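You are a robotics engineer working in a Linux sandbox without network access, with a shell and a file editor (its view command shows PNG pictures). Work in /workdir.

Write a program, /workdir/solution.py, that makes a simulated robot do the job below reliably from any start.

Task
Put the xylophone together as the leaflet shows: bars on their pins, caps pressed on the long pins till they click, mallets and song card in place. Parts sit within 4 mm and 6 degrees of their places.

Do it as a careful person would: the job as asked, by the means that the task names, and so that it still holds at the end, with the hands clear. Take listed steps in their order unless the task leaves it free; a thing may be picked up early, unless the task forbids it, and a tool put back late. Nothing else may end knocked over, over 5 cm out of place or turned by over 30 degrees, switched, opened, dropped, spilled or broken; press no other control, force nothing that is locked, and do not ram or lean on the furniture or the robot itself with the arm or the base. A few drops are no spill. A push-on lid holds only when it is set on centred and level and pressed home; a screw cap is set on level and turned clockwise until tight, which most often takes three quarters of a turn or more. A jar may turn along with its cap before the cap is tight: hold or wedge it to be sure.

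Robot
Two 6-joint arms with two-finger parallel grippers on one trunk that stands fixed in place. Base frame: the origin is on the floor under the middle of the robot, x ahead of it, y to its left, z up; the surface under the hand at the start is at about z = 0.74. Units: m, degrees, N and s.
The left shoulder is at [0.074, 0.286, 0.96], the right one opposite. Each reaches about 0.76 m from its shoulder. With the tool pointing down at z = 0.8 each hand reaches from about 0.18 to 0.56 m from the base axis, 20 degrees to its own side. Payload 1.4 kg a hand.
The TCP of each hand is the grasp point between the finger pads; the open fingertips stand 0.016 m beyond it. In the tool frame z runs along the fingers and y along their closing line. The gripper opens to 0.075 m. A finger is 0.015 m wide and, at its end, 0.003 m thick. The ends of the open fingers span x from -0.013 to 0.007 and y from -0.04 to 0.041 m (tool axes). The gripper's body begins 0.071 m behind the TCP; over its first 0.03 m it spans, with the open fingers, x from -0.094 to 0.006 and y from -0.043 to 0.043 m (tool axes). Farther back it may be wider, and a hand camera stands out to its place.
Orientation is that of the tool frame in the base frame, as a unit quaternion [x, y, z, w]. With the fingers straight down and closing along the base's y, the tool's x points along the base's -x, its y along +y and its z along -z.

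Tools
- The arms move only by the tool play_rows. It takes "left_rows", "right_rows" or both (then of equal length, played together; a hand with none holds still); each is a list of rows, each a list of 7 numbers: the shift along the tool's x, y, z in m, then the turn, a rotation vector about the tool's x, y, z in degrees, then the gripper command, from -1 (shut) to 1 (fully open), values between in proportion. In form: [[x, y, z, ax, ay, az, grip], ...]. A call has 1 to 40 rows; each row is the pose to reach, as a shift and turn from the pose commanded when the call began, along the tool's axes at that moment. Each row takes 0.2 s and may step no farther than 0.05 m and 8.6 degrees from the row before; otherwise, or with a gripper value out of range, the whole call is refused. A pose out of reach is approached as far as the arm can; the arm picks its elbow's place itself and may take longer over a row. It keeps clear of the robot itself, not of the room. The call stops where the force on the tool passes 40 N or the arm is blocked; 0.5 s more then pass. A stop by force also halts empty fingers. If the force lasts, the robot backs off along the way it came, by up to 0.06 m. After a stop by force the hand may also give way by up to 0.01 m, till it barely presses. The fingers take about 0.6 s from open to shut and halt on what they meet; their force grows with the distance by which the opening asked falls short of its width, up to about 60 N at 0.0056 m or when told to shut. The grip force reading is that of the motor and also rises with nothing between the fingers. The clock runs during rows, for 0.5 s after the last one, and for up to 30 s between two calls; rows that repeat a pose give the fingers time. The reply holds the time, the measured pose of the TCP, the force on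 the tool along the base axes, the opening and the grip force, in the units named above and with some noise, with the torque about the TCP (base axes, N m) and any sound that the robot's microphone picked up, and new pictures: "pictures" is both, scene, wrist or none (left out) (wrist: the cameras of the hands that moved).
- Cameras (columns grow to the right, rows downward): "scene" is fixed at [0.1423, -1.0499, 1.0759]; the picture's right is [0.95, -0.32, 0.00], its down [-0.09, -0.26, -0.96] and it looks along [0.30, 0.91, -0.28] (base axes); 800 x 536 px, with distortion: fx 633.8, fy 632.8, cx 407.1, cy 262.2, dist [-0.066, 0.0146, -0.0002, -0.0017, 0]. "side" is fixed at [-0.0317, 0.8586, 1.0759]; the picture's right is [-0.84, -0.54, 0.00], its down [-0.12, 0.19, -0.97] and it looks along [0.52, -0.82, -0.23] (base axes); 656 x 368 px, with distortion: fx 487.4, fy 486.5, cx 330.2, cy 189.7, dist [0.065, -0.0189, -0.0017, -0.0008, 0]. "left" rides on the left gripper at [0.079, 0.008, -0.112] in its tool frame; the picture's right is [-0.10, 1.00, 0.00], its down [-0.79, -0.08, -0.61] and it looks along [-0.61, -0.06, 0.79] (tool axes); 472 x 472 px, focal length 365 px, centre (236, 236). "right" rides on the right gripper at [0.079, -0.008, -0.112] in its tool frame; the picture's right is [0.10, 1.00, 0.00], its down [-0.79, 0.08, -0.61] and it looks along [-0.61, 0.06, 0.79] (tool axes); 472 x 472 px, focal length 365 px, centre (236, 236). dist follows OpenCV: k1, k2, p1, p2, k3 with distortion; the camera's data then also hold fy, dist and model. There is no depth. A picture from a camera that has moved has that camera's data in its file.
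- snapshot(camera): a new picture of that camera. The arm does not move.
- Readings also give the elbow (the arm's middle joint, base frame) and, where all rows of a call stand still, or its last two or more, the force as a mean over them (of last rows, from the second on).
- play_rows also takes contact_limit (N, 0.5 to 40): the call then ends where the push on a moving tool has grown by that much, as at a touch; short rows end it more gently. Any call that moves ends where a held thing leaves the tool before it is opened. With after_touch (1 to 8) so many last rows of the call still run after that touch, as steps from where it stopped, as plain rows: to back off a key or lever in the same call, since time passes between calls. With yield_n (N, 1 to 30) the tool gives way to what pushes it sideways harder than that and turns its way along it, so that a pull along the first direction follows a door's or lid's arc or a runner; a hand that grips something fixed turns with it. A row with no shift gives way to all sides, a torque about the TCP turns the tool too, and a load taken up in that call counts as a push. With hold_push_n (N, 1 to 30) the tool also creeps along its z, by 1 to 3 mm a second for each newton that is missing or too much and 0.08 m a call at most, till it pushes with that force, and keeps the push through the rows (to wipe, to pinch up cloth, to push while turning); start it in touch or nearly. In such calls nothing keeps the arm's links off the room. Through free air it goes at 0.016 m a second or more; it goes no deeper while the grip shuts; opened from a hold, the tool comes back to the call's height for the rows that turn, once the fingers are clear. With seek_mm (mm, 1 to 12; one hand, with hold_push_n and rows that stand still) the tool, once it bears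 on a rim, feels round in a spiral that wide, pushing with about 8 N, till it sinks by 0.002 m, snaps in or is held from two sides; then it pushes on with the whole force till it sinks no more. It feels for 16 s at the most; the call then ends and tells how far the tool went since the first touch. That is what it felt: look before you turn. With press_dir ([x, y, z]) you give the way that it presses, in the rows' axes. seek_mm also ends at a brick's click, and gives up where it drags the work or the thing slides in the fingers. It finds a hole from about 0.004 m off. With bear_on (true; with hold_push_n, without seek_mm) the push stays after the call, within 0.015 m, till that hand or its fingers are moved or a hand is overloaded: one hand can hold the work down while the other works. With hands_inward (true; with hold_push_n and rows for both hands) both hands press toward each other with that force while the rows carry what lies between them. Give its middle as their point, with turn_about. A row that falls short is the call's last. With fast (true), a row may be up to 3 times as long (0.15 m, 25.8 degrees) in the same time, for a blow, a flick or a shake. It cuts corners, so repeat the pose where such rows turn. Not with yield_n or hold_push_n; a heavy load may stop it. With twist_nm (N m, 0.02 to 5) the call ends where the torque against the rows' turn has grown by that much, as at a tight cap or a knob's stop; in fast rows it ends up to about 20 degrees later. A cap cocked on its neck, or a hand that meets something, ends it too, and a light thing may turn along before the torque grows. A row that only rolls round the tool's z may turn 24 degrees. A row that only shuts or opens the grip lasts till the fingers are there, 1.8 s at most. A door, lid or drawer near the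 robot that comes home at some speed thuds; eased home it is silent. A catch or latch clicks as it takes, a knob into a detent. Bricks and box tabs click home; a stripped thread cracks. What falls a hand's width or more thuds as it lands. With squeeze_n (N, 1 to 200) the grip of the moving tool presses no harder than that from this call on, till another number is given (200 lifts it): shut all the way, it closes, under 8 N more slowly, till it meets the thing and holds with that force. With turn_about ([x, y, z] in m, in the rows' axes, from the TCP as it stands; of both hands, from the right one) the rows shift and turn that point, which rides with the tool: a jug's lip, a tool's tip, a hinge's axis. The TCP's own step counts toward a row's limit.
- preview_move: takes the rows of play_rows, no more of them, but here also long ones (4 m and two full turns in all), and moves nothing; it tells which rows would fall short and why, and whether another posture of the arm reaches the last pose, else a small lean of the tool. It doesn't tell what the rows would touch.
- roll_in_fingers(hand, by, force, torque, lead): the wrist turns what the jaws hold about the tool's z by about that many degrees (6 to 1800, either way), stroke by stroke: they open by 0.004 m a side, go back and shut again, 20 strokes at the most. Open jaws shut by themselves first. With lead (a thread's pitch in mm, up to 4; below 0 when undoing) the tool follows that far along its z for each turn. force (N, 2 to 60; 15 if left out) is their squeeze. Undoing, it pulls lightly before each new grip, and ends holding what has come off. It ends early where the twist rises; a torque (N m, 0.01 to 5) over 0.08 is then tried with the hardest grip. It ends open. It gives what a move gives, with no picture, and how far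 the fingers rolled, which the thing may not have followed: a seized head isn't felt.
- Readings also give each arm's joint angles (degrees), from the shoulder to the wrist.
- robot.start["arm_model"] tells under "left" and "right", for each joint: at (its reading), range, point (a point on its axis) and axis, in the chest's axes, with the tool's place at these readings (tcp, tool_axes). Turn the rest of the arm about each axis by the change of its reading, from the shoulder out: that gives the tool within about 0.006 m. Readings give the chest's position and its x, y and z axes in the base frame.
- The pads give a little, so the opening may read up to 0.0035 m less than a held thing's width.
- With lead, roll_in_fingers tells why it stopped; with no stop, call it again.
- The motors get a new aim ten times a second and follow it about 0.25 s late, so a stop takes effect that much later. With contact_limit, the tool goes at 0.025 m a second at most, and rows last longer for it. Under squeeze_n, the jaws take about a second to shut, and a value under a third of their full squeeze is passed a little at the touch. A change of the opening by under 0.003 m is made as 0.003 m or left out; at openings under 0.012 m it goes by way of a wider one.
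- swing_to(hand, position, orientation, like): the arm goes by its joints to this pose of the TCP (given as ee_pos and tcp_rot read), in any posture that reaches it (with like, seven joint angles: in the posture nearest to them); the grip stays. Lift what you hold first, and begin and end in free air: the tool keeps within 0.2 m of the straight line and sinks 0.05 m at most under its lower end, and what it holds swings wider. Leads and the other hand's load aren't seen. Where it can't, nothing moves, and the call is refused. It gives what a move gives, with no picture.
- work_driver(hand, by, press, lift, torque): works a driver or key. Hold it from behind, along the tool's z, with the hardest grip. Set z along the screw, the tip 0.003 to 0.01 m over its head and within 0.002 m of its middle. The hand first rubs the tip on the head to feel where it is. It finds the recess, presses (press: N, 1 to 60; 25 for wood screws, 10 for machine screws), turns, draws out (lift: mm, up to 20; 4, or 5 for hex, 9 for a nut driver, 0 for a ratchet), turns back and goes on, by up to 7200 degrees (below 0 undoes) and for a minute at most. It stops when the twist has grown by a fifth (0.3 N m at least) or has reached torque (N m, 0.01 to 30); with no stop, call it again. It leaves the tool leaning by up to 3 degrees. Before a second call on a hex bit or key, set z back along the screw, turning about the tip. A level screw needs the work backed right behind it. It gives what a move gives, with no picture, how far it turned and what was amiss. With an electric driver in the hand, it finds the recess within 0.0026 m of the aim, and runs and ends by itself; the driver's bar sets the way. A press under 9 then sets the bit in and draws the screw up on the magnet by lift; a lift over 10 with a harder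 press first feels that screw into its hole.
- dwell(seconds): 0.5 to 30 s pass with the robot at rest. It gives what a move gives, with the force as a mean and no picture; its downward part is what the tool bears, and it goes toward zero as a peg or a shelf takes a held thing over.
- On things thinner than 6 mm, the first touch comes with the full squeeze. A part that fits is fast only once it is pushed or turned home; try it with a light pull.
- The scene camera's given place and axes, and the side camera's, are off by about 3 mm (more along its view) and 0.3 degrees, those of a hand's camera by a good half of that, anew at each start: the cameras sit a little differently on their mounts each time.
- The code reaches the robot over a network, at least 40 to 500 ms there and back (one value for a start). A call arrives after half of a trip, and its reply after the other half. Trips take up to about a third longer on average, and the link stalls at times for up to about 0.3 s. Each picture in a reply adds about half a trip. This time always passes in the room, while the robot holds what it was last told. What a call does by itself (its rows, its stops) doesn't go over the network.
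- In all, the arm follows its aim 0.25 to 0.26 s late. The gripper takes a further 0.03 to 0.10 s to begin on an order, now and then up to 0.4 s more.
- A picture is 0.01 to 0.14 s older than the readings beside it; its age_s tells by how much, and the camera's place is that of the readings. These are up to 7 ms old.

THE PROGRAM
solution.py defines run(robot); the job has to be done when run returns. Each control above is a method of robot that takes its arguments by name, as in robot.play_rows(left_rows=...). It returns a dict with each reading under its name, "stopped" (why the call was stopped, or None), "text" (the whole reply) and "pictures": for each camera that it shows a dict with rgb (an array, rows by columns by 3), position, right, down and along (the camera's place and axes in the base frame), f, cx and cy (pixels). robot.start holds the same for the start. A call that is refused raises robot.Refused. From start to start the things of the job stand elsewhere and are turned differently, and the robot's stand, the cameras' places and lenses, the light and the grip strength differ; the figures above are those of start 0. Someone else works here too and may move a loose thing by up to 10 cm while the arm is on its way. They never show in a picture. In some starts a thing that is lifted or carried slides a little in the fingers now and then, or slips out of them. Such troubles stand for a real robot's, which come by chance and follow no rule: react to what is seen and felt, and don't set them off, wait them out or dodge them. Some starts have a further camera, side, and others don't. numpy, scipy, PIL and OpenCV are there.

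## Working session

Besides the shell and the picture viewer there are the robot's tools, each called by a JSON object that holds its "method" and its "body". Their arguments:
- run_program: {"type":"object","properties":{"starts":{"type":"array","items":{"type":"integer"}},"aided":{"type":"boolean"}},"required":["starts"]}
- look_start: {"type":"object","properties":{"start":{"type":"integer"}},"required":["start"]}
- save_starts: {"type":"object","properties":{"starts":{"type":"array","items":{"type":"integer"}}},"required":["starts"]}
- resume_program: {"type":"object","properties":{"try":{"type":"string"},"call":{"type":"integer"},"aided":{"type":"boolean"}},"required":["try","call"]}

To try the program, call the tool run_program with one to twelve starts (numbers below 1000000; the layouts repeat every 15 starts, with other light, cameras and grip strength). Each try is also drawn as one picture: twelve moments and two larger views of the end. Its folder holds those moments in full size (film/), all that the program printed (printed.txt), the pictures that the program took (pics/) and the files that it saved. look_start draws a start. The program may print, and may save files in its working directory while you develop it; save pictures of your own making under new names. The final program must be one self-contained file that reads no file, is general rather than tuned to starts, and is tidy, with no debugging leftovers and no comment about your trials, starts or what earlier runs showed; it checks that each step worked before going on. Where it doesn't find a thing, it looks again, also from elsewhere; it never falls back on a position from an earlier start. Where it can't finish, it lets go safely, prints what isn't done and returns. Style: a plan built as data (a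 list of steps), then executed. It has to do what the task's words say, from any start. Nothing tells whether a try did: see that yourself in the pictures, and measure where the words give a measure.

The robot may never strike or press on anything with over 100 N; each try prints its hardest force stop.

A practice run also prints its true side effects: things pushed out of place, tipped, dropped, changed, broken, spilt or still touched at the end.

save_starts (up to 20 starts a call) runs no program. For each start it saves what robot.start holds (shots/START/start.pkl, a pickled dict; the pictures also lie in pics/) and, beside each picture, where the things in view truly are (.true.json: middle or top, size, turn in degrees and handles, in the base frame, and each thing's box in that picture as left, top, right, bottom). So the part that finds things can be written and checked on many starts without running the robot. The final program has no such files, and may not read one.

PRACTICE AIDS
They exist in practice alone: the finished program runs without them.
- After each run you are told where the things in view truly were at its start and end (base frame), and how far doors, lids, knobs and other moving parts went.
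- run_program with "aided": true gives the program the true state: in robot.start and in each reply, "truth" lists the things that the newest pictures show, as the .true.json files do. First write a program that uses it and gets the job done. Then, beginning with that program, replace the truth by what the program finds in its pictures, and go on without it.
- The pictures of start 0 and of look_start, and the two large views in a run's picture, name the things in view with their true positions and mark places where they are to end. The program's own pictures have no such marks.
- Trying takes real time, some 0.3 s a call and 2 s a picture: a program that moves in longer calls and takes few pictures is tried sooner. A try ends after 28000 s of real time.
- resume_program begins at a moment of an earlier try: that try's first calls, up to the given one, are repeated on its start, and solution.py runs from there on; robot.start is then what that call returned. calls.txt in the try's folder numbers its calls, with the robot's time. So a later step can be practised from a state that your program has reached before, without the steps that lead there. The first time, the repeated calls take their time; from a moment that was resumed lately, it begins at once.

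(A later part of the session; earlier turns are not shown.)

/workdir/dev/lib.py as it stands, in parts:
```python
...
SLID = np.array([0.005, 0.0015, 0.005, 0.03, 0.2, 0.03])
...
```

{"method": "run_program", "body": {"starts": [45,46,47,48,49,50,51,52,53,54,55,56]}}

```text
start 45: the program ran to its end; ended at 1551 s after 973 calls; force stops 0; side effects: none; picture: runs/012_start45/film.png
truly, at the start (base frame, m): xylophone frame middle [0.562, 0.002, 0.769], turned -87.0 degrees; xylophone bar middle [0.55, 0.329, 0.745], turned -85.0 degrees; xylophone bar middle [0.485, -0.593, 0.745], turned 75.0 degrees; xylophone bar middle [0.576, 0.22, 0.745], turned -96.0 degrees; xylophone bar middle [0.347, -0.36, 0.745], turned 35.0 degrees; xylophone bar middle [0.255, 0.293, 0.745], turned 133.0 degrees; xylophone bar middle [0.647, -0.308, 0.745], turned -103.0 degrees; xylophone bar middle [0.558, 0.28, 0.745], turned -89.0 degrees; xylophone bar middle [0.316, -0.207, 0.745], turned 57.0 degrees; xylophone mallet middle [0.757, -0.303, 0.754], turned -166.0 degrees; xylophone mallet middle [0.318, -0.248, 0.755], turned -130.0 degrees; song card middle [0.572, 0.49, 0.781], turned -12.0 degrees; pin cap middle [0.372, 0.226, 0.747], turned -89.0 degrees; pin cap middle [0.55, 0.423, 0.747], turned 32.0 degrees; pin cap middle [0.325, -0.013, 0.747], turned 26.0 degrees; pin cap middle [0.459, 0.269, 0.747], turned 141.0 degrees
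truly, at the end (base frame, m): xylophone frame middle [0.372, 0.026, 0.769], turned -86.0 degrees; xylophone bar middle [0.376, 0.167, 0.781], turned -86.0 degrees; xylophone bar middle [0.379, 0.125, 0.781], turned 94.0 degrees; xylophone bar middle [0.382, 0.088, 0.781], turned -86.0 degrees; xylophone bar middle [0.384, 0.045, 0.781], turned 94.0 degrees; xylophone bar middle [0.387, 0.008, 0.781], turned 94.0 degrees; xylophone bar middle [0.39, -0.034, 0.781], turned -86.0 degrees; xylophone bar middle [0.394, -0.072, 0.781], turned -85.0 degrees; xylophone bar middle [0.396, -0.113, 0.781], turned 94.0 degrees; xylophone mallet middle [0.273, 0.105, 0.77], turned 94.0 degrees; xylophone mallet middle [0.285, -0.066, 0.77], turned -86.0 degrees; song card middle [0.482, -0.046, 0.789], turned -86.0 degrees; pin cap middle [0.42, 0.129, 0.796], turned -173.0 degrees; pin cap middle [0.421, 0.089, 0.796], turned 19.0 degrees; pin cap middle [0.424, -0.031, 0.796], turned -3.0 degrees; pin cap middle [0.419, 0.169, 0.796], turned 132.0 degrees
The xylophone is put together.

start 46: the program ran to its end; ended at 1290 s after 765 calls; force stops 0; side effects: none; picture: runs/012_start46/film.png
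truly, at the start (base frame, m): xylophone frame middle [0.536, 0.0, 0.769], turned -88.0 degrees; xylophone bar middle [0.591, 0.335, 0.745], turned -90.0 degrees; xylophone bar middle [0.616, -0.329, 0.745], turned -96.0 degrees; xylophone bar middle [0.521, 0.247, 0.745], turned -95.0 degrees; xylophone bar middle [0.434, -0.303, 0.745], turned -131.0 degrees; xylophone bar middle [0.762, 0.293, 0.745], turned 72.0 degrees; xylophone bar middle [0.46, -0.575, 0.745], turned -106.0 degrees; xylophone bar middle [0.435, 0.533, 0.745], turned -88.0 degrees; xylophone bar middle [0.588, -0.267, 0.745], turned -84.0 degrees; xylophone mallet middle [0.388, -0.303, 0.754], turned 157.0 degrees; xylophone mallet middle [0.55, -0.575, 0.751], turned -59.0 degrees; song card middle [0.405, 0.422, 0.781], turned -9.0 degrees; pin cap middle [0.337, 0.236, 0.747], turned -171.0 degrees; pin cap middle [0.635, 0.21, 0.747], turned 92.0 degrees; pin cap middle [0.294, 0.252, 0.747], turned -179.0 degrees; pin cap middle [0.462, 0.316, 0.747], turned -140.0 degrees
truly, at the end (base frame, m): xylophone frame middle [0.364, 0.022, 0.769], turned -87.0 degrees; xylophone bar middle [0.37, 0.164, 0.781], turned -87.0 degrees; xylophone bar middle [0.372, 0.122, 0.781], turned -87.0 degrees; xylophone bar middle [0.374, 0.084, 0.781], turned -87.0 degrees; xylophone bar middle [0.377, 0.042, 0.781], turned -87.0 degrees; xylophone bar middle [0.379, 0.004, 0.781], turned 93.0 degrees; xylophone bar middle [0.381, -0.038, 0.781], turned -87.0 degrees; xylophone bar middle [0.383, -0.078, 0.781], turned -87.0 degrees; xylophone bar middle [0.385, -0.118, 0.781], turned -87.0 degrees; xylophone mallet middle [0.275, -0.065, 0.77], turned -88.0 degrees; xylophone mallet middle [0.266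, 0.1, 0.77], turned 93.0 degrees; song card middle [0.472, -0.052, 0.789], turned -87.0 degrees; pin cap middle [0.414, 0.125, 0.796], turned -169.0 degrees; pin cap middle [0.414, -0.075, 0.796], turned 111.0 degrees; pin cap middle [0.414, 0.085, 0.796], turned -145.0 degrees; pin cap middle [0.413, 0.165, 0.796], turned -152.0 degrees
The xylophone is put together.

start 47: the program ran to its end; ended at 1371 s after 818 calls; force stops 0; side effects: none; picture: runs/012_start47/film.png
truly, at the start (base frame, m): xylophone frame middle [0.53, 0.15, 0.769], turned -90.0 degrees; xylophone bar middle [0.689, 0.47, 0.745], turned -164.0 degrees; xylophone bar middle [0.548, -0.222, 0.745], turned -97.0 degrees; xylophone bar middle [0.553, 0.366, 0.745], turned -88.0 degrees; xylophone bar middle [0.579, -0.103, 0.745], turned -93.0 degrees; xylophone bar middle [0.289, 0.43, 0.745], turned 85.0 degrees; xylophone bar middle [0.572, -0.17, 0.745], turned -88.0 degrees; xylophone bar middle [0.49, 0.466, 0.745], turned 122.0 degrees; xylophone bar middle [0.414, -0.293, 0.745], turned 149.0 degrees; xylophone mallet middle [0.505, -0.375, 0.748], turned 179.0 degrees; xylophone mallet middle [0.625, -0.207, 0.748], turned -9.0 degrees; song card middle [0.513, 0.622, 0.781], turned -15.0 degrees; pin cap middle [0.37, 0.197, 0.747], turned 99.0 degrees; pin cap middle [0.433, 0.382, 0.747], turned 92.0 degrees; pin cap middle [0.585, 0.476, 0.747], turned 49.0 degrees; pin cap middle [0.366, 0.507, 0.747], turned 23.0 degrees
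truly, at the end (base frame, m): xylophone frame middle [0.403, 0.155, 0.769], turned -89.0 degrees; xylophone bar middle [0.415, 0.297, 0.781], turned 91.0 degrees; xylophone bar middle [0.416, 0.256, 0.781], turned -90.0 degrees; xylophone bar middle [0.416, 0.217, 0.781], turned -89.0 degrees; xylophone bar middle [0.416, 0.177, 0.781], turned -89.0 degrees; xylophone bar middle [0.419, 0.135, 0.781], turned 91.0 degrees; xylophone bar middle [0.417, 0.095, 0.781], turned -89.0 degrees; xylophone bar middle [0.418, 0.057, 0.781], turned 91.0 degrees; xylophone bar middle [0.418, 0.015, 0.781], turned 91.0 degrees; xylophone mallet middle [0.31, 0.069, 0.77], turned -90.0 degrees; xylophone mallet middle [0.308, 0.24, 0.77], turned 91.0 degrees; song card middle [0.507, 0.076, 0.789], turned -89.0 degrees; pin cap middle [0.458, 0.296, 0.796], turned 98.0 degrees; pin cap middle [0.455, 0.216, 0.796], turned 77.0 degrees; pin cap middle [0.452, 0.136, 0.796], turned 51.0 degrees; pin cap middle [0.454, 0.176, 0.796], turned -19.0 degrees
The xylophone is put together.

start 48: the program ran to its end; ended at 849 s after 468 calls; force stops 0; side effects: none; picture: runs/012_start48/film.png
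truly, at the start (base frame, m): xylophone frame middle [0.487, 0.22, 0.769], turned -5.0 degrees; xylophone bar middle [0.366, 0.594, 0.745], turned -81.0 degrees; xylophone bar middle [0.642, -0.169, 0.745], turned -77.0 degrees; xylophone bar middle [0.597, 0.415, 0.745], turned -113.0 degrees; xylophone bar middle [0.404, -0.143, 0.745], turned -75.0 degrees; xylophone bar middle [0.396, 0.45, 0.745], turned -158.0 degrees; xylophone bar middle [0.706, -0.097, 0.745], turned -76.0 degrees; xylophone bar middle [0.665, 0.542, 0.745], turned -144.0 degrees; xylophone bar middle [0.442, 0.008, 0.745], turned 135.0 degrees; xylophone mallet middle [0.626, -0.146, 0.755], turned 158.0 degrees; xylophone mallet middle [0.511, -0.114, 0.749], turned -65.0 degrees; song card middle [0.526, 0.532, 0.781], turned -8.0 degrees; pin cap middle [0.473, 0.398, 0.747], turned 125.0 degrees; pin cap middle [0.268, 0.405, 0.747], turned 134.0 degrees; pin cap middle [0.558, 0.6, 0.747], turned -165.0 degrees; pin cap middle [0.343, 0.669, 0.747], turned -37.0 degrees
truly, at the end (base frame, m): xylophone frame middle [0.411, 0.203, 0.769], turned -4.0 degrees; xylophone bar middle [0.271, 0.228, 0.781], turned 176.0 degrees; xylophone bar middle [0.311, 0.224, 0.781], turned -5.0 degrees; xylophone bar middle [0.351, 0.222, 0.781], turned 175.0 degrees; xylophone bar middle [0.391, 0.22, 0.781], turned -4.0 degrees; xylophone bar middle [0.431, 0.216, 0.781], turned 176.0 degrees; xylophone bar middle [0.471, 0.214, 0.781], turned 175.0 degrees; xylophone bar middle [0.61, 0.512, 0.745], turned -164.0 degrees; xylophone bar middle [0.442, 0.008, 0.745], turned 135.0 degrees; xylophone mallet middle [0.314, -0.048, 0.749], turned -120.0 degrees; xylophone mallet middle [0.511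, -0.114, 0.749], turned -65.0 degrees; song card middle [0.523, 0.532, 0.781], turned -8.0 degrees; pin cap middle [0.473, 0.398, 0.747], turned 125.0 degrees; pin cap middle [0.268, 0.405, 0.747], turned 134.0 degrees; pin cap middle [0.558, 0.6, 0.747], turned -165.0 degrees; pin cap middle [0.343, 0.669, 0.747], turned -37.0 degrees
Not done: put the purple bar on its pins; put the pink bar on its pins; press a cap on the red bar's

start 49: the program ran to its end; ended at 2465 s after 1521 calls; force stops 0; side effects: none; picture: runs/012_start49/film.png
truly, at the start (base frame, m): xylophone frame middle [0.526, 0.247, 0.769], turned 180.0 degrees; xylophone bar middle [0.534, 0.519, 0.745], turned -95.0 degrees; xylophone bar middle [0.526, 0.024, 0.745], turned 45.0 degrees; xylophone bar middle [0.524, 0.414, 0.745], turned 94.0 degrees; xylophone bar middle [0.251, -0.15, 0.745], turned -64.0 degrees; xylophone bar middle [0.64, 0.459, 0.745], turned 91.0 degrees; xylophone bar middle [0.579, -0.151, 0.745], turned 94.0 degrees; xylophone bar middle [0.428, 0.643, 0.745], turned -173.0 degrees; xylophone bar middle [0.648, 0.013, 0.745], turned -24.0 degrees; xylophone mallet middle [0.443, -0.002, 0.748], turned 102.0 degrees; xylophone mallet middle [0.58, -0.196, 0.754], turned -31.0 degrees; song card middle [0.568, 0.678, 0.781], turned -4.0 degrees; pin cap middle [0.296, 0.512, 0.747], turned 81.0 degrees; pin cap middle [0.225, 0.39, 0.747], turned -36.0 degrees; pin cap middle [0.286, 0.37, 0.747], turned 49.0 degrees; pin cap middle [0.535, 0.578, 0.747], turned -159.0 degrees
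truly, at the end (base frame, m): xylophone frame middle [0.415, 0.238, 0.769], turned 180.0 degrees; xylophone bar middle [0.554, 0.223, 0.781], turned 180.0 degrees; xylophone bar middle [0.514, 0.223, 0.781], turned 0.0 degrees; xylophone bar middle [0.475, 0.222, 0.781], turned 0.0 degrees; xylophone bar middle [0.434, 0.222, 0.781], turned 180.0 degrees; xylophone bar middle [0.394, 0.224, 0.781], turned 0.0 degrees; xylophone bar middle [0.354, 0.222, 0.781], turned -180.0 degrees; xylophone bar middle [0.314, 0.223, 0.781], turned 0.0 degrees; xylophone bar middle [0.274, 0.224, 0.781], turned 0.0 degrees; xylophone mallet middle [0.331, 0.332, 0.77], turned -180.0 degrees; xylophone mallet middle [0.495, 0.33, 0.77], turned 0.0 degrees; song card middle [0.568, 0.678, 0.781], turned -4.0 degrees; pin cap middle [0.475, 0.185, 0.796], turned -71.0 degrees; pin cap middle [0.275, 0.195, 0.796], turned -158.0 degrees; pin cap middle [0.435, 0.187, 0.796], turned -162.0 degrees; pin cap middle [0.315, 0.193, 0.796], turned 78.0 degrees
Not done: lay the second mallet in its cradles; stand the song card in its slot.

start 50: the program ran to its end; ended at 1366 s after 776 calls; force stops 0; side effects: none; picture: runs/012_start50/film.png
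truly, at the start (base frame, m): xylophone frame middle [0.523, 0.059, 0.769], turned -90.0 degrees; xylophone bar middle [0.433, 0.474, 0.745], turned 162.0 degrees; xylophone bar middle [0.516, -0.54, 0.745], turned 150.0 degrees; xylophone bar middle [0.497, 0.27, 0.745], turned -93.0 degrees; xylophone bar middle [0.328, -0.413, 0.745], turned 171.0 degrees; xylophone bar middle [0.583, 0.407, 0.745], turned 72.0 degrees; xylophone bar middle [0.652, -0.237, 0.745], turned 177.0 degrees; xylophone bar middle [0.577, 0.333, 0.745], turned -98.0 degrees; xylophone bar middle [0.478, -0.285, 0.745], turned 135.0 degrees; xylophone mallet middle [0.403, -0.435, 0.748], turned -106.0 degrees; xylophone mallet middle [0.675, -0.333, 0.748], turned -173.0 degrees; song card middle [0.571, 0.544, 0.781], turned -12.0 degrees; pin cap middle [0.634, 0.289, 0.747], turned 171.0 degrees; pin cap middle [0.373, 0.279, 0.747], turned -101.0 degrees; pin cap middle [0.312, 0.208, 0.747], turned 145.0 degrees; pin cap middle [0.411, 0.352, 0.747], turned -95.0 degrees
truly, at the end (base frame, m): xylophone frame middle [0.375, 0.044, 0.769], turned -90.0 degrees; xylophone bar middle [0.39, 0.185, 0.781], turned 90.0 degrees; xylophone bar middle [0.39, 0.143, 0.781], turned 90.0 degrees; xylophone bar middle [0.39, 0.103, 0.781], turned -90.0 degrees; xylophone bar middle [0.389, 0.063, 0.781], turned -90.0 degrees; xylophone bar middle [0.389, 0.025, 0.781], turned 90.0 degrees; xylophone bar middle [0.389, -0.017, 0.781], turned 90.0 degrees; xylophone bar middle [0.389, -0.055, 0.781], turned -90.0 degrees; xylophone bar middle [0.388, -0.097, 0.781], turned 90.0 degrees; xylophone mallet middle [0.281, -0.042, 0.77], turned -90.0 degrees; xylophone mallet middle [0.282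, 0.129, 0.77], turned 90.0 degrees; song card middle [0.479, -0.037, 0.789], turned -90.0 degrees; pin cap middle [0.42, -0.057, 0.796], turned 166.0 degrees; pin cap middle [0.431, 0.143, 0.796], turned -122.0 degrees; pin cap middle [0.429, 0.103, 0.796], turned -149.0 degrees; pin cap middle [0.433, 0.183, 0.796], turned -125.0 degrees
The xylophone is put together.

start 51: the program ran to its end; ended at 2037 s after 1116 calls; force stops 0; side effects: none; picture: runs/012_start51/film.png
truly, at the start (base frame, m): xylophone frame middle [0.548, 0.198, 0.769], turned -95.0 degrees; xylophone bar middle [0.65, 0.547, 0.745], turned 71.0 degrees; xylophone bar middle [0.403, -0.135, 0.745], turned -84.0 degrees; xylophone bar middle [0.593, 0.425, 0.745], turned -93.0 degrees; xylophone bar middle [0.387, -0.245, 0.745], turned -160.0 degrees; xylophone bar middle [0.269, 0.609, 0.745], turned 162.0 degrees; xylophone bar middle [0.661, -0.192, 0.745], turned -156.0 degrees; xylophone bar middle [0.5, 0.517, 0.745], turned -105.0 degrees; xylophone bar middle [0.578, -0.04, 0.745], turned -94.0 degrees; xylophone mallet middle [0.399, -0.084, 0.748], turned -168.0 degrees; xylophone mallet middle [0.605, -0.121, 0.748], turned 51.0 degrees; song card middle [0.624, 0.666, 0.781], turned 26.0 degrees; pin cap middle [0.372, 0.25, 0.747], turned -96.0 degrees; pin cap middle [0.335, 0.637, 0.747], turned -154.0 degrees; pin cap middle [0.287, 0.441, 0.747], turned 24.0 degrees; pin cap middle [0.28, 0.349, 0.747], turned -21.0 degrees
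truly, at the end (base frame, m): xylophone frame middle [0.432, 0.217, 0.769], turned -95.0 degrees; xylophone bar middle [0.457, 0.355, 0.781], turned 85.0 degrees; xylophone bar middle [0.454, 0.315, 0.781], turned -94.0 degrees; xylophone bar middle [0.45, 0.275, 0.781], turned -94.0 degrees; xylophone bar middle [0.447, 0.236, 0.781], turned -95.0 degrees; xylophone bar middle [0.444, 0.197, 0.781], turned 86.0 degrees; xylophone bar middle [0.441, 0.157, 0.781], turned 86.0 degrees; xylophone bar middle [0.438, 0.117, 0.781], turned -94.0 degrees; xylophone bar middle [0.434, 0.075, 0.781], turned -95.0 degrees; xylophone mallet middle [0.399, -0.084, 0.748], turned -168.0 degrees; xylophone mallet middle [0.605, -0.121, 0.748], turned 51.0 degrees; song card middle [0.624, 0.666, 0.781], turned 26.0 degrees; pin cap middle [0.494, 0.312, 0.796], turned -119.0 degrees; pin cap middle [0.5, 0.352, 0.796], turned 127.0 degrees; pin cap middle [0.489, 0.273, 0.796], turned -55.0 degrees; pin cap middle [0.484, 0.233, 0.796], turned -118.0 degrees
Not done: press a cap on the pink bar's long pin; lay the first mallet in its cradles; lay the secon

start 52: the program ran to its end; ended at 2267 s after 1238 calls; force stops 1, the hardest at 40 N; side effects: none; picture: runs/012_start52/film.png
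truly, at the start (base frame, m): xylophone frame middle [0.534, 0.081, 0.769], turned -91.0 degrees; xylophone bar middle [0.344, 0.34, 0.745], turned 81.0 degrees; xylophone bar middle [0.31, -0.354, 0.745], turned -2.0 degrees; xylophone bar middle [0.592, 0.297, 0.745], turned -86.0 degrees; xylophone bar middle [0.507, -0.177, 0.745], turned -52.0 degrees; xylophone bar middle [0.641, 0.644, 0.745], turned -106.0 degrees; xylophone bar middle [0.726, -0.443, 0.745], turned -121.0 degrees; xylophone bar middle [0.516, 0.42, 0.745], turned -107.0 degrees; xylophone bar middle [0.461, -0.264, 0.745], turned 90.0 degrees; xylophone mallet middle [0.487, -0.314, 0.748], turned 7.0 degrees; xylophone mallet middle [0.488, -0.215, 0.754], turned -143.0 degrees; song card middle [0.515, 0.539, 0.781], turned 21.0 degrees; pin cap middle [0.375, 0.217, 0.747], turned 120.0 degrees; pin cap middle [0.404, 0.514, 0.747], turned -123.0 degrees; pin cap middle [0.64, 0.562, 0.747], turned -136.0 degrees; pin cap middle [0.361, 0.453, 0.747], turned 41.0 degrees
truly, at the end (base frame, m): xylophone frame middle [0.397, 0.083, 0.769], turned -90.0 degrees; xylophone bar middle [0.41, 0.223, 0.781], turned 90.0 degrees; xylophone bar middle [0.411, 0.182, 0.781], turned 90.0 degrees; xylophone bar middle [0.411, 0.143, 0.781], turned -90.0 degrees; xylophone bar middle [0.411, 0.102, 0.781], turned -90.0 degrees; xylophone bar middle [0.41, 0.062, 0.781], turned -90.0 degrees; xylophone bar middle [0.411, 0.022, 0.781], turned -90.0 degrees; xylophone bar middle [0.411, -0.017, 0.781], turned -90.0 degrees; xylophone bar middle [0.411, -0.058, 0.781], turned 90.0 degrees; xylophone mallet middle [0.303, 0.165, 0.77], turned 89.0 degrees; xylophone mallet middle [0.304, -0.003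, 0.77], turned -90.0 degrees; song card middle [0.502, -0.001, 0.794], turned -90.0 degrees; pin cap middle [0.452, 0.183, 0.796], turned 135.0 degrees; pin cap middle [0.45, 0.143, 0.796], turned 177.0 degrees; pin cap middle [0.44, -0.057, 0.796], turned -165.0 degrees; pin cap middle [0.454, 0.223, 0.796], turned 15.0 degrees
The xylophone is put together.

start 53: the program ran to its end; ended at 1779 s after 1127 calls; force stops 0; side effects: none; picture: runs/012_start53/film.png
truly, at the start (base frame, m): xylophone frame middle [0.538, 0.09, 0.769], turned -88.0 degrees; xylophone bar middle [0.577, 0.395, 0.745], turned -64.0 degrees; xylophone bar middle [0.679, -0.271, 0.745], turned 88.0 degrees; xylophone bar middle [0.542, 0.309, 0.745], turned -86.0 degrees; xylophone bar middle [0.556, -0.167, 0.745], turned -86.0 degrees; xylophone bar middle [0.667, 0.472, 0.745], turned -89.0 degrees; xylophone bar middle [0.569, -0.221, 0.745], turned -94.0 degrees; xylophone bar middle [0.427, 0.451, 0.745], turned -17.0 degrees; xylophone bar middle [0.587, -0.12, 0.745], turned -93.0 degrees; xylophone mallet middle [0.456, -0.26, 0.754], turned -145.0 degrees; xylophone mallet middle [0.72, -0.212, 0.754], turned -133.0 degrees; song card middle [0.524, 0.559, 0.781], turned -10.0 degrees; pin cap middle [0.411, 0.304, 0.747], turned -148.0 degrees; pin cap middle [0.374, 0.471, 0.747], turned -16.0 degrees; pin cap middle [0.375, 0.373, 0.747], turned 121.0 degrees; pin cap middle [0.522, 0.466, 0.747], turned 104.0 degrees
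truly, at the end (base frame, m): xylophone frame middle [0.381, 0.066, 0.769], turned -87.0 degrees; xylophone bar middle [0.389, 0.207, 0.781], turned -87.0 degrees; xylophone bar middle [0.391, 0.167, 0.781], turned 93.0 degrees; xylophone bar middle [0.394, 0.128, 0.781], turned -87.0 degrees; xylophone bar middle [0.394, 0.085, 0.781], turned -87.0 degrees; xylophone bar middle [0.396, 0.048, 0.781], turned -87.0 degrees; xylophone bar middle [0.398, 0.006, 0.781], turned -87.0 degrees; xylophone bar middle [0.4, -0.033, 0.781], turned -87.0 degrees; xylophone bar middle [0.402, -0.074, 0.781], turned -87.0 degrees; xylophone mallet middle [0.291, -0.024, 0.77], turned -87.0 degrees; xylophone mallet middle [0.285, 0.144, 0.77], turned 93.0 degrees; song card middle [0.493, -0.009, 0.789], turned -87.0 degrees; pin cap middle [0.432, 0.128, 0.796], turned -164.0 degrees; pin cap middle [0.432, 0.208, 0.796], turned -60.0 degrees; pin cap middle [0.432, 0.168, 0.796], turned 96.0 degrees; pin cap middle [0.432, 0.088, 0.796], turned 59.0 degrees
The xylophone is put together.

start 54: the program ran to its end; ended at 3039 s after 1674 calls; force stops 0; side effects: none; picture: runs/012_start54/film.png
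truly, at the start (base frame, m): xylophone frame middle [0.542, 0.135, 0.769], turned -92.0 degrees; xylophone bar middle [0.313, 0.476, 0.745], turned 142.0 degrees; xylophone bar middle [0.71, -0.153, 0.745], turned -51.0 degrees; xylophone bar middle [0.543, 0.347, 0.745], turned -94.0 degrees; xylophone bar middle [0.319, 0.014, 0.745], turned 172.0 degrees; xylophone bar middle [0.737, 0.584, 0.745], turned -166.0 degrees; xylophone bar middle [0.537, -0.189, 0.745], turned 71.0 degrees; xylophone bar middle [0.514, 0.508, 0.745], turned 22.0 degrees; xylophone bar middle [0.568, -0.094, 0.745], turned -79.0 degrees; xylophone mallet middle [0.737, -0.133, 0.757], turned 22.0 degrees; xylophone mallet middle [0.504, -0.18, 0.757], turned -170.0 degrees; song card middle [0.538, 0.638, 0.781], turned -19.0 degrees; pin cap middle [0.378, 0.37, 0.747], turned -82.0 degrees; pin cap middle [0.509, 0.413, 0.747], turned -40.0 degrees; pin cap middle [0.67, 0.462, 0.747], turned 173.0 degrees; pin cap middle [0.299, 0.26, 0.747], turned 114.0 degrees
truly, at the end (base frame, m): xylophone frame middle [0.447, 0.127, 0.769], turned -90.0 degrees; xylophone bar middle [0.462, 0.267, 0.781], turned 90.0 degrees; xylophone bar middle [0.462, 0.227, 0.781], turned 90.0 degrees; xylophone bar middle [0.461, 0.187, 0.781], turned -91.0 degrees; xylophone bar middle [0.461, 0.146, 0.781], turned 90.0 degrees; xylophone bar middle [0.461, 0.108, 0.781], turned 90.0 degrees; xylophone bar middle [0.461, 0.066, 0.781], turned 90.0 degrees; xylophone bar middle [0.461, 0.027, 0.781], turned 90.0 degrees; xylophone bar middle [0.46, -0.014, 0.781], turned -90.0 degrees; xylophone mallet middle [0.354, 0.212, 0.77], turned 91.0 degrees; xylophone mallet middle [0.353, 0.04,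 0.77], turned -91.0 degrees; song card middle [0.55, 0.671, 0.753], turned -20.0 degrees; pin cap middle [0.5, 0.187, 0.796], turned -94.0 degrees; pin cap middle [0.502, 0.227, 0.796], turned -55.0 degrees; pin cap middle [0.491, 0.027, 0.796], turned 158.0 degrees; pin cap middle [0.498, 0.147, 0.796], turned -174.0 degrees
Not done: stand the song card in its slot.

start 55: the program ran to its end; ended at 2124 s after 1150 calls; force stops 0; side effects: bp mallet2 is still touched; picture: runs/012_start55/film.png
truly, at the start (base frame, m): xylophone frame middle [0.524, 0.131, 0.769], turned -90.0 degrees; xylophone bar middle [0.645, 0.643, 0.745], turned -106.0 degrees; xylophone bar middle [0.636, -0.294, 0.745], turned -89.0 degrees; xylophone bar middle [0.766, 0.348, 0.745], turned -84.0 degrees; xylophone bar middle [0.376, -0.307, 0.745], turned -102.0 degrees; xylophone bar middle [0.493, 0.388, 0.745], turned 5.0 degrees; xylophone bar middle [0.367, -0.163, 0.745], turned 173.0 degrees; xylophone bar middle [0.264, 0.369, 0.745], turned 169.0 degrees; xylophone bar middle [0.542, -0.165, 0.745], turned -178.0 degrees; xylophone mallet middle [0.359, -0.147, 0.757], turned 170.0 degrees; xylophone mallet middle [0.548, -0.45, 0.748], turned -118.0 degrees; song card middle [0.632, 0.518, 0.781], turned 27.0 degrees; pin cap middle [0.369, -0.001, 0.747], turned -36.0 degrees; pin cap middle [0.441, 0.442, 0.747], turned -79.0 degrees; pin cap middle [0.376, 0.348, 0.747], turned -64.0 degrees; pin cap middle [0.562, 0.386, 0.747], turned 10.0 degrees
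truly, at the end (base frame, m): xylophone frame middle [0.39, 0.1, 0.769], turned -89.0 degrees; xylophone bar middle [0.404, 0.241, 0.781], turned -89.0 degrees; xylophone bar middle [0.402, 0.201, 0.781], turned 91.0 degrees; xylophone bar middle [0.403, 0.162, 0.781], turned -89.0 degrees; xylophone bar middle [0.403, 0.12, 0.781], turned -89.0 degrees; xylophone bar middle [0.404, 0.081, 0.781], turned 91.0 degrees; xylophone bar middle [0.404, 0.04, 0.781], turned 91.0 degrees; xylophone bar middle [0.405, 0.001, 0.781], turned 91.0 degrees; xylophone bar middle [0.405, -0.039, 0.781], turned -89.0 degrees; xylophone mallet middle [0.298, 0.016, 0.77], turned -89.0 degrees; xylophone mallet middle [0.28, -0.454, 0.96], turned -29.0 degrees; song card middle [0.632, 0.518, 0.781], turned 27.0 degrees; pin cap middle [0.445, 0.241, 0.796], turned -25.0 degrees; pin cap middle [0.444, 0.201, 0.796], turned -110.0 degrees; pin cap middle [0.442, 0.161, 0.796], turned -83.0 degrees; pin cap middle [0.441, 0.121, 0.796], turned -5.0 degrees
Not done: lay the second mallet in its cradles; stand the song card in its slot.

start 56: the program ran to its end; ended at 1930 s after 929 calls; force stops 0; side effects: none; picture: runs/012_start56/film.png
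truly, at the start (base frame, m): xylophone frame middle [0.355, 0.045, 0.769], turned 1.0 degrees; xylophone bar middle [0.568, 0.395, 0.745], turned 73.0 degrees; xylophone bar middle [0.74, -0.332, 0.745], turned 14.0 degrees; xylophone bar middle [0.59, 0.197, 0.745], turned -5.0 degrees; xylophone bar middle [0.471, -0.232, 0.745], turned -83.0 degrees; xylophone bar middle [0.308, 0.307, 0.745], turned 72.0 degrees; xylophone bar middle [0.373, -0.16, 0.745], turned -53.0 degrees; xylophone bar middle [0.491, 0.62, 0.745], turned -19.0 degrees; xylophone bar middle [0.618, -0.156, 0.745], turned -81.0 degrees; xylophone mallet middle [0.491, -0.243, 0.757], turned 128.0 degrees; xylophone mallet middle [0.453, -0.486, 0.748], turned -32.0 degrees; song card middle [0.576, 0.497, 0.781], turned 6.0 degrees; pin cap middle [0.407, 0.274, 0.747], turned -32.0 degrees; pin cap middle [0.644, 0.155, 0.747], turned -86.0 degrees; pin cap middle [0.635, 0.307, 0.747], turned -60.0 degrees; pin cap middle [0.552, 0.291, 0.747], turned -7.0 degrees
truly, at the end (base frame, m): xylophone frame middle [0.419, 0.09, 0.769], turned 2.0 degrees; xylophone bar middle [0.278, 0.101, 0.781], turned 2.0 degrees; xylophone bar middle [0.318, 0.1, 0.781], turned -178.0 degrees; xylophone bar middle [0.358, 0.104, 0.781], turned 2.0 degrees; xylophone bar middle [0.398, 0.104, 0.781], turned 2.0 degrees; xylophone bar middle [0.438, 0.107, 0.781], turned 2.0 degrees; xylophone bar middle [0.479, 0.107, 0.781], turned 3.0 degrees; xylophone bar middle [0.518, 0.108, 0.781], turned -178.0 degrees; xylophone bar middle [0.56, 0.109, 0.781], turned -178.0 degrees; xylophone mallet middle [0.343, -0.006, 0.77], turned -179.0 degrees; xylophone mallet middle [0.51, 0.0, 0.77], turned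 2.0 degrees; song card middle [0.494, 0.198, 0.789], turned 2.0 degrees; pin cap middle [0.277, 0.142, 0.796], turned -105.0 degrees; pin cap middle [0.518, 0.139, 0.796], turned -132.0 degrees; pin cap middle [0.438, 0.14, 0.796], turned -148.0 degrees; pin cap middle [0.358, 0.141, 0.796], turned -100.0 degrees
The xylophone is put together.
```

```bash
cd /workdir; cat tmp/mc_out.txt; cat > tmp/sb.sh <<'E'
cd /workdir/runs; for d in $1*; do echo "== $d"; grep "SETBACK\|CRASH\|EVENT\|SLID\|UNSEEN\|NOT FOUND\|LET GO\|by sweep\|missing \['" $d/notes.txt | sed -E 's/SETBACK (put the [a-z]+ bar on its pins|press a cap on the [a-z]+ bar.s long pin|lay the [a-z]+ mallet in its cradles|stand the song card in its slot|bring the frame within reach)/!/' | cut -c1-${2:-110} | awk '{k=$0; sub(/^[0-9]+ /,"",k); if(k==p){n++; next} if(n)printf " (+%d)",n; n=0; p=k; printf "%s%s",(NR>1?" | ":""),$0} END{if(n)printf " (+%d)",n; print ""}'; echo "   misses: $(grep MISS $d/notes.txt | awk '{print $3 $4}' | sed -E 's/cap[0-9]/cap/; s/[a-z]+bar/bar/' | sort | uniq -c | tr -s ' \n' ' ')"; done
E
sh tmp/sb.sh 012
```

```text
150
== 012_start45
353 SLID mallet 2 | 662 SLID cap 7 | 853 SLID mallet 2 (+1) | 935 ! the song card does not lie right in its seat
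   misses:  6 bar 1 mallet2 
== 012_start46
210 ! the mallet 1 is not where it was | 465 SLID cap 8 | 663 SLID mallet 1 | 717 ! the frame is not where it was
   misses: 
== 012_start47
498 ! the cap 3 is not where it was | 643 SLID cap 6 | 710 SLID mallet 2 | 733 SLID mallet 1 (+1) | 757 ! the mallet 1 does not lie right in its seat | 772 SLID mallet 1
   misses: 
== 012_start48
148 SLID mallet 1 | 355 ! there is no way to bring a bar to its place (+8)
   misses: 
== 012_start49
174 ! the yellow bar is not where it was | 269 ! the mallet 2 has shifted | 351 ! the pink bar has shifted | 645 SLID mallet 1 | 672 ! the mallet 1 does not lie right in its seat | 680 SLID mallet 1 | 708 ! the mallet 1 does not lie right in its seat | 755 SLID mallet 2 | 848 ! the mallet 2 does not go into its seat | 869 SLID mallet 2 (+2) | 967 ! the mallet 2 does not go into its seat | 994 SLID mallet 2 | 1007 ! the mallet 2 does not lie right in its seat | 1129 NOT FOUND mallet 2 False [] (+1) | 1185 ! the mallet 2 is nowhere to be seen | 1241 NOT FOUND mallet 2 False [] | 1241 ! the mallet 2 is nowhere to be seen | 1297 NOT FOUND mallet 2 False [] | 1297 ! the mallet 2 is nowhere to be seen | 1409 NOT FOUND mallet 2 False [] | 1409 ! the mallet 2 is nowhere to be seen | 1465 NOT FOUND mallet 2 False [] | 1465 ! the mallet 2 is nowhere to be seen | 1521 NOT FOUND mallet 2 False [] | 1521 ! the mallet 2 is nowhere to be seen
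   misses:  16 mallet2 
== 012_start50
89 ! the cap 7 is not where it was | 495 SLID cap 6 | 577 SLID cap 2 | 632 SLID cap 5 | 666 SLID mallet 2
   misses: 
== 012_start51
451 SLID cap 7 | 485 SLID cap 5 | 513 SLID cap 1 | 588 ! the frame is not where it was (+2) | 783 NOT FOUND cap 4 False [] | 798 SLID cap 2 (+1) | 810 ! the cap 2 has slid too far in the fingers | 909 found by sweep cap 4 [0.6793 0.078  0.7403] [107] | 930 ! the cap 4 is not where it was (+8)
   misses: 
== 012_start52
415 EVENT stopped in row 3 (left hand): the force on the tool passed its limit at 40 N (the readings are from  | 415 ! the left arm was stopped: stopped in row 3 (left hand): the force on the tool passed its limit at 40 N ( | 597 SLID purple bar (+1) | 745 SLID cap 7 | 773 ! the cap 7 does not click | 793 SLID cap 4 | 820 SLID cap 2 | 854 SLID cap 1 | 881 SLID cap 8 | 1004 SLID cap 6 (+1) | 1109 SLID mallet 2 | 1153 SLID song card | 1185 ! the song card does not lie right in its seat | 1198 SLID song card (+1)
   misses:  6 bar 1 cap 
== 012_start53
162 ! the mallet 2 is not where it was | 172 ! the mallet 2 has shifted | 200 EVENT stopped in row 1 (right hand): the held thing left the tool; the commanded pose is now the measured  | 200 ! the right arm was stopped: stopped in row 1 (right hand): the held thing left the tool; the commanded po | 201 LET GO orange bar [ 0.6689 -0.275   0.786 ] 0.0 | 439 SLID mallet 2 | 482 ! the fingers missed the purple bar | 593 SLID pink bar (+2) | 993 SLID mallet 2 (+1) | 1039 SLID mallet 1
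   misses:  5 bar 
== 012_start54
113 SLID cap 1 | 171 SLID mallet 2 (+1) | 492 ! the blue bar is not where it was | 694 SLID cap 2 | 778 SLID cap 3 | 778 ! the cap 3 has slid too far in the fingers | 805 SLID cap 3 | 995 ! the song card does not lie right in its seat (+1) | 1126 SLID song card | 1126 ! the frame is not where it was | 1260 NOT FOUND song card [0.5668 0.0424 0.7728] [] | 1352 found by sweep song card [0.5524 0.636  0.7465] [52] | 1354 ! the song card is not where it was | 1417 found by sweep song card [0.5464 0.6373 0.7465] [35] | 1419 ! the song card is not where it was | 1482 found by sweep song card [0.5515 0.6365 0.7466] [55] | 1484 ! the song card is not where it was (+1) | 1606 found by sweep song card [0.551  0.6358 0.7461] [35] | 1608 ! the song card is not where it was | 1671 found by sweep song card [0.5511 0.6358 0.7462] [40] | 1673 ! the song card is not where it was
   misses:  2 songcard 
== 012_start55
164 EVENT stopped in row 1 (left hand): the held thing left the tool; the commanded pose is now the measured o | 164 ! the left arm was stopped: stopped in row 1 (left hand): the held thing left the tool; the commanded pose | 165 LET GO red bar [0.6452 0.6081 0.785 ] 0.0 | 194 ! the red bar is not where it was | 593 SLID cap 2 | 641 SLID cap 8 | 867 SLID cap 4 | 900 ! the mallet 1 is not where it was | 964 ! the right arm finds no free path | 965 ! the right arm cannot reach there (+5) | 994 SLID mallet 2 | 998 ! the frame is not where it was | 1011 ! the right arm finds no free path | 1012 SETBACK take the hands away the right arm finds no free path (+8)
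   misses:  2 bar 
== 012_start56
709 SLID cap 2 | 802 SLID mallet 2 (+1) | 870 SLID mallet 1
   misses:  2 mallet2 
```

```bash
cd /workdir; ls dev tmp; wc -l dev/*.py
```

```text
dev:
a_base.py
b_things.py
build.sh
c_vision.py
d_scene.py
e_arm.py
exp1.py
exp2.py
exp3.py
exp4.py
exp5.py
exp6.py
exp7.py
exp8.py
expc.py
f_plan.py
fit0.py
g_skills.py
h_run.py
kin.py
lib.py
u.py
y_note.py
z_log.py

tmp:
H.npy
M_left.npy
M_right.npy
a.png
b.png
ba.py
ba2.py
ba3.py
c0.pkl
c1.pkl
c10.pkl
c11.pkl
c12.pkl
c13.pkl
c14.pkl
c2.pkl
c3.pkl
c4.pkl
c5.pkl
c6.pkl
c7.pkl
c8.pkl
c9.pkl
cal1.pkl
cal2.pkl
cal3.pkl
cov.py
d1.py
d2.py
d3.py
d4.py
d5.py
d6.py
d7.py
d8.py
dev_v1
e1.py
ed.py
em.py
f_plan_v1.py
fake.py
g_skills_v1.py
geo.pkl
geo.py
kin0.py
m0.png
m1.png
m2.png
m3.png
mc.py
mc.sh
mc_out.txt
mclib
o1.txt
o2.txt
p.sh
q.py
q2.py
re_008_start11.pkl
re_008_start26.pkl
sb.sh
sc0.pkl
sc1.pkl
sc10.pkl
sc11.pkl
sc12.pkl
sc13.pkl
sc14.pkl
sc2.pkl
sc3.pkl
sc4.pkl
sc5.pkl
sc6.pkl
sc7.pkl
sc8.pkl
sc9.pkl
t.py
t1.py
t10.py
t11.py
t12.py
t13.py
t2.py
t3.py
t4.py
t5.py
t6.py
t7.py
t8.py
t9.py
top0.png
top1.png
top10.png
top11.png
top12.png
top13.png
top14.png
top2.png
top3.png
top4.png
top5.png
top6.png
top7.png
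top8.png
top9.png
   175 dev/a_base.py
   208 dev/b_things.py
   456 dev/c_vision.py
   187 dev/d_scene.py
   156 dev/e_arm.py
    41 dev/exp1.py
    46 dev/exp2.py
    39 dev/exp3.py
    42 dev/exp4.py
    29 dev/exp5.py
    15 dev/exp6.py
    22 dev/exp7.py
    25 dev/exp8.py
    27 dev/expc.py
   406 dev/f_plan.py
   103 dev/fit0.py
   421 dev/g_skills.py
    35 dev/h_run.py
    53 dev/kin.py
  2070 dev/lib.py
   115 dev/u.py
    26 dev/y_note.py
    32 dev/z_log.py
  4729 total
```

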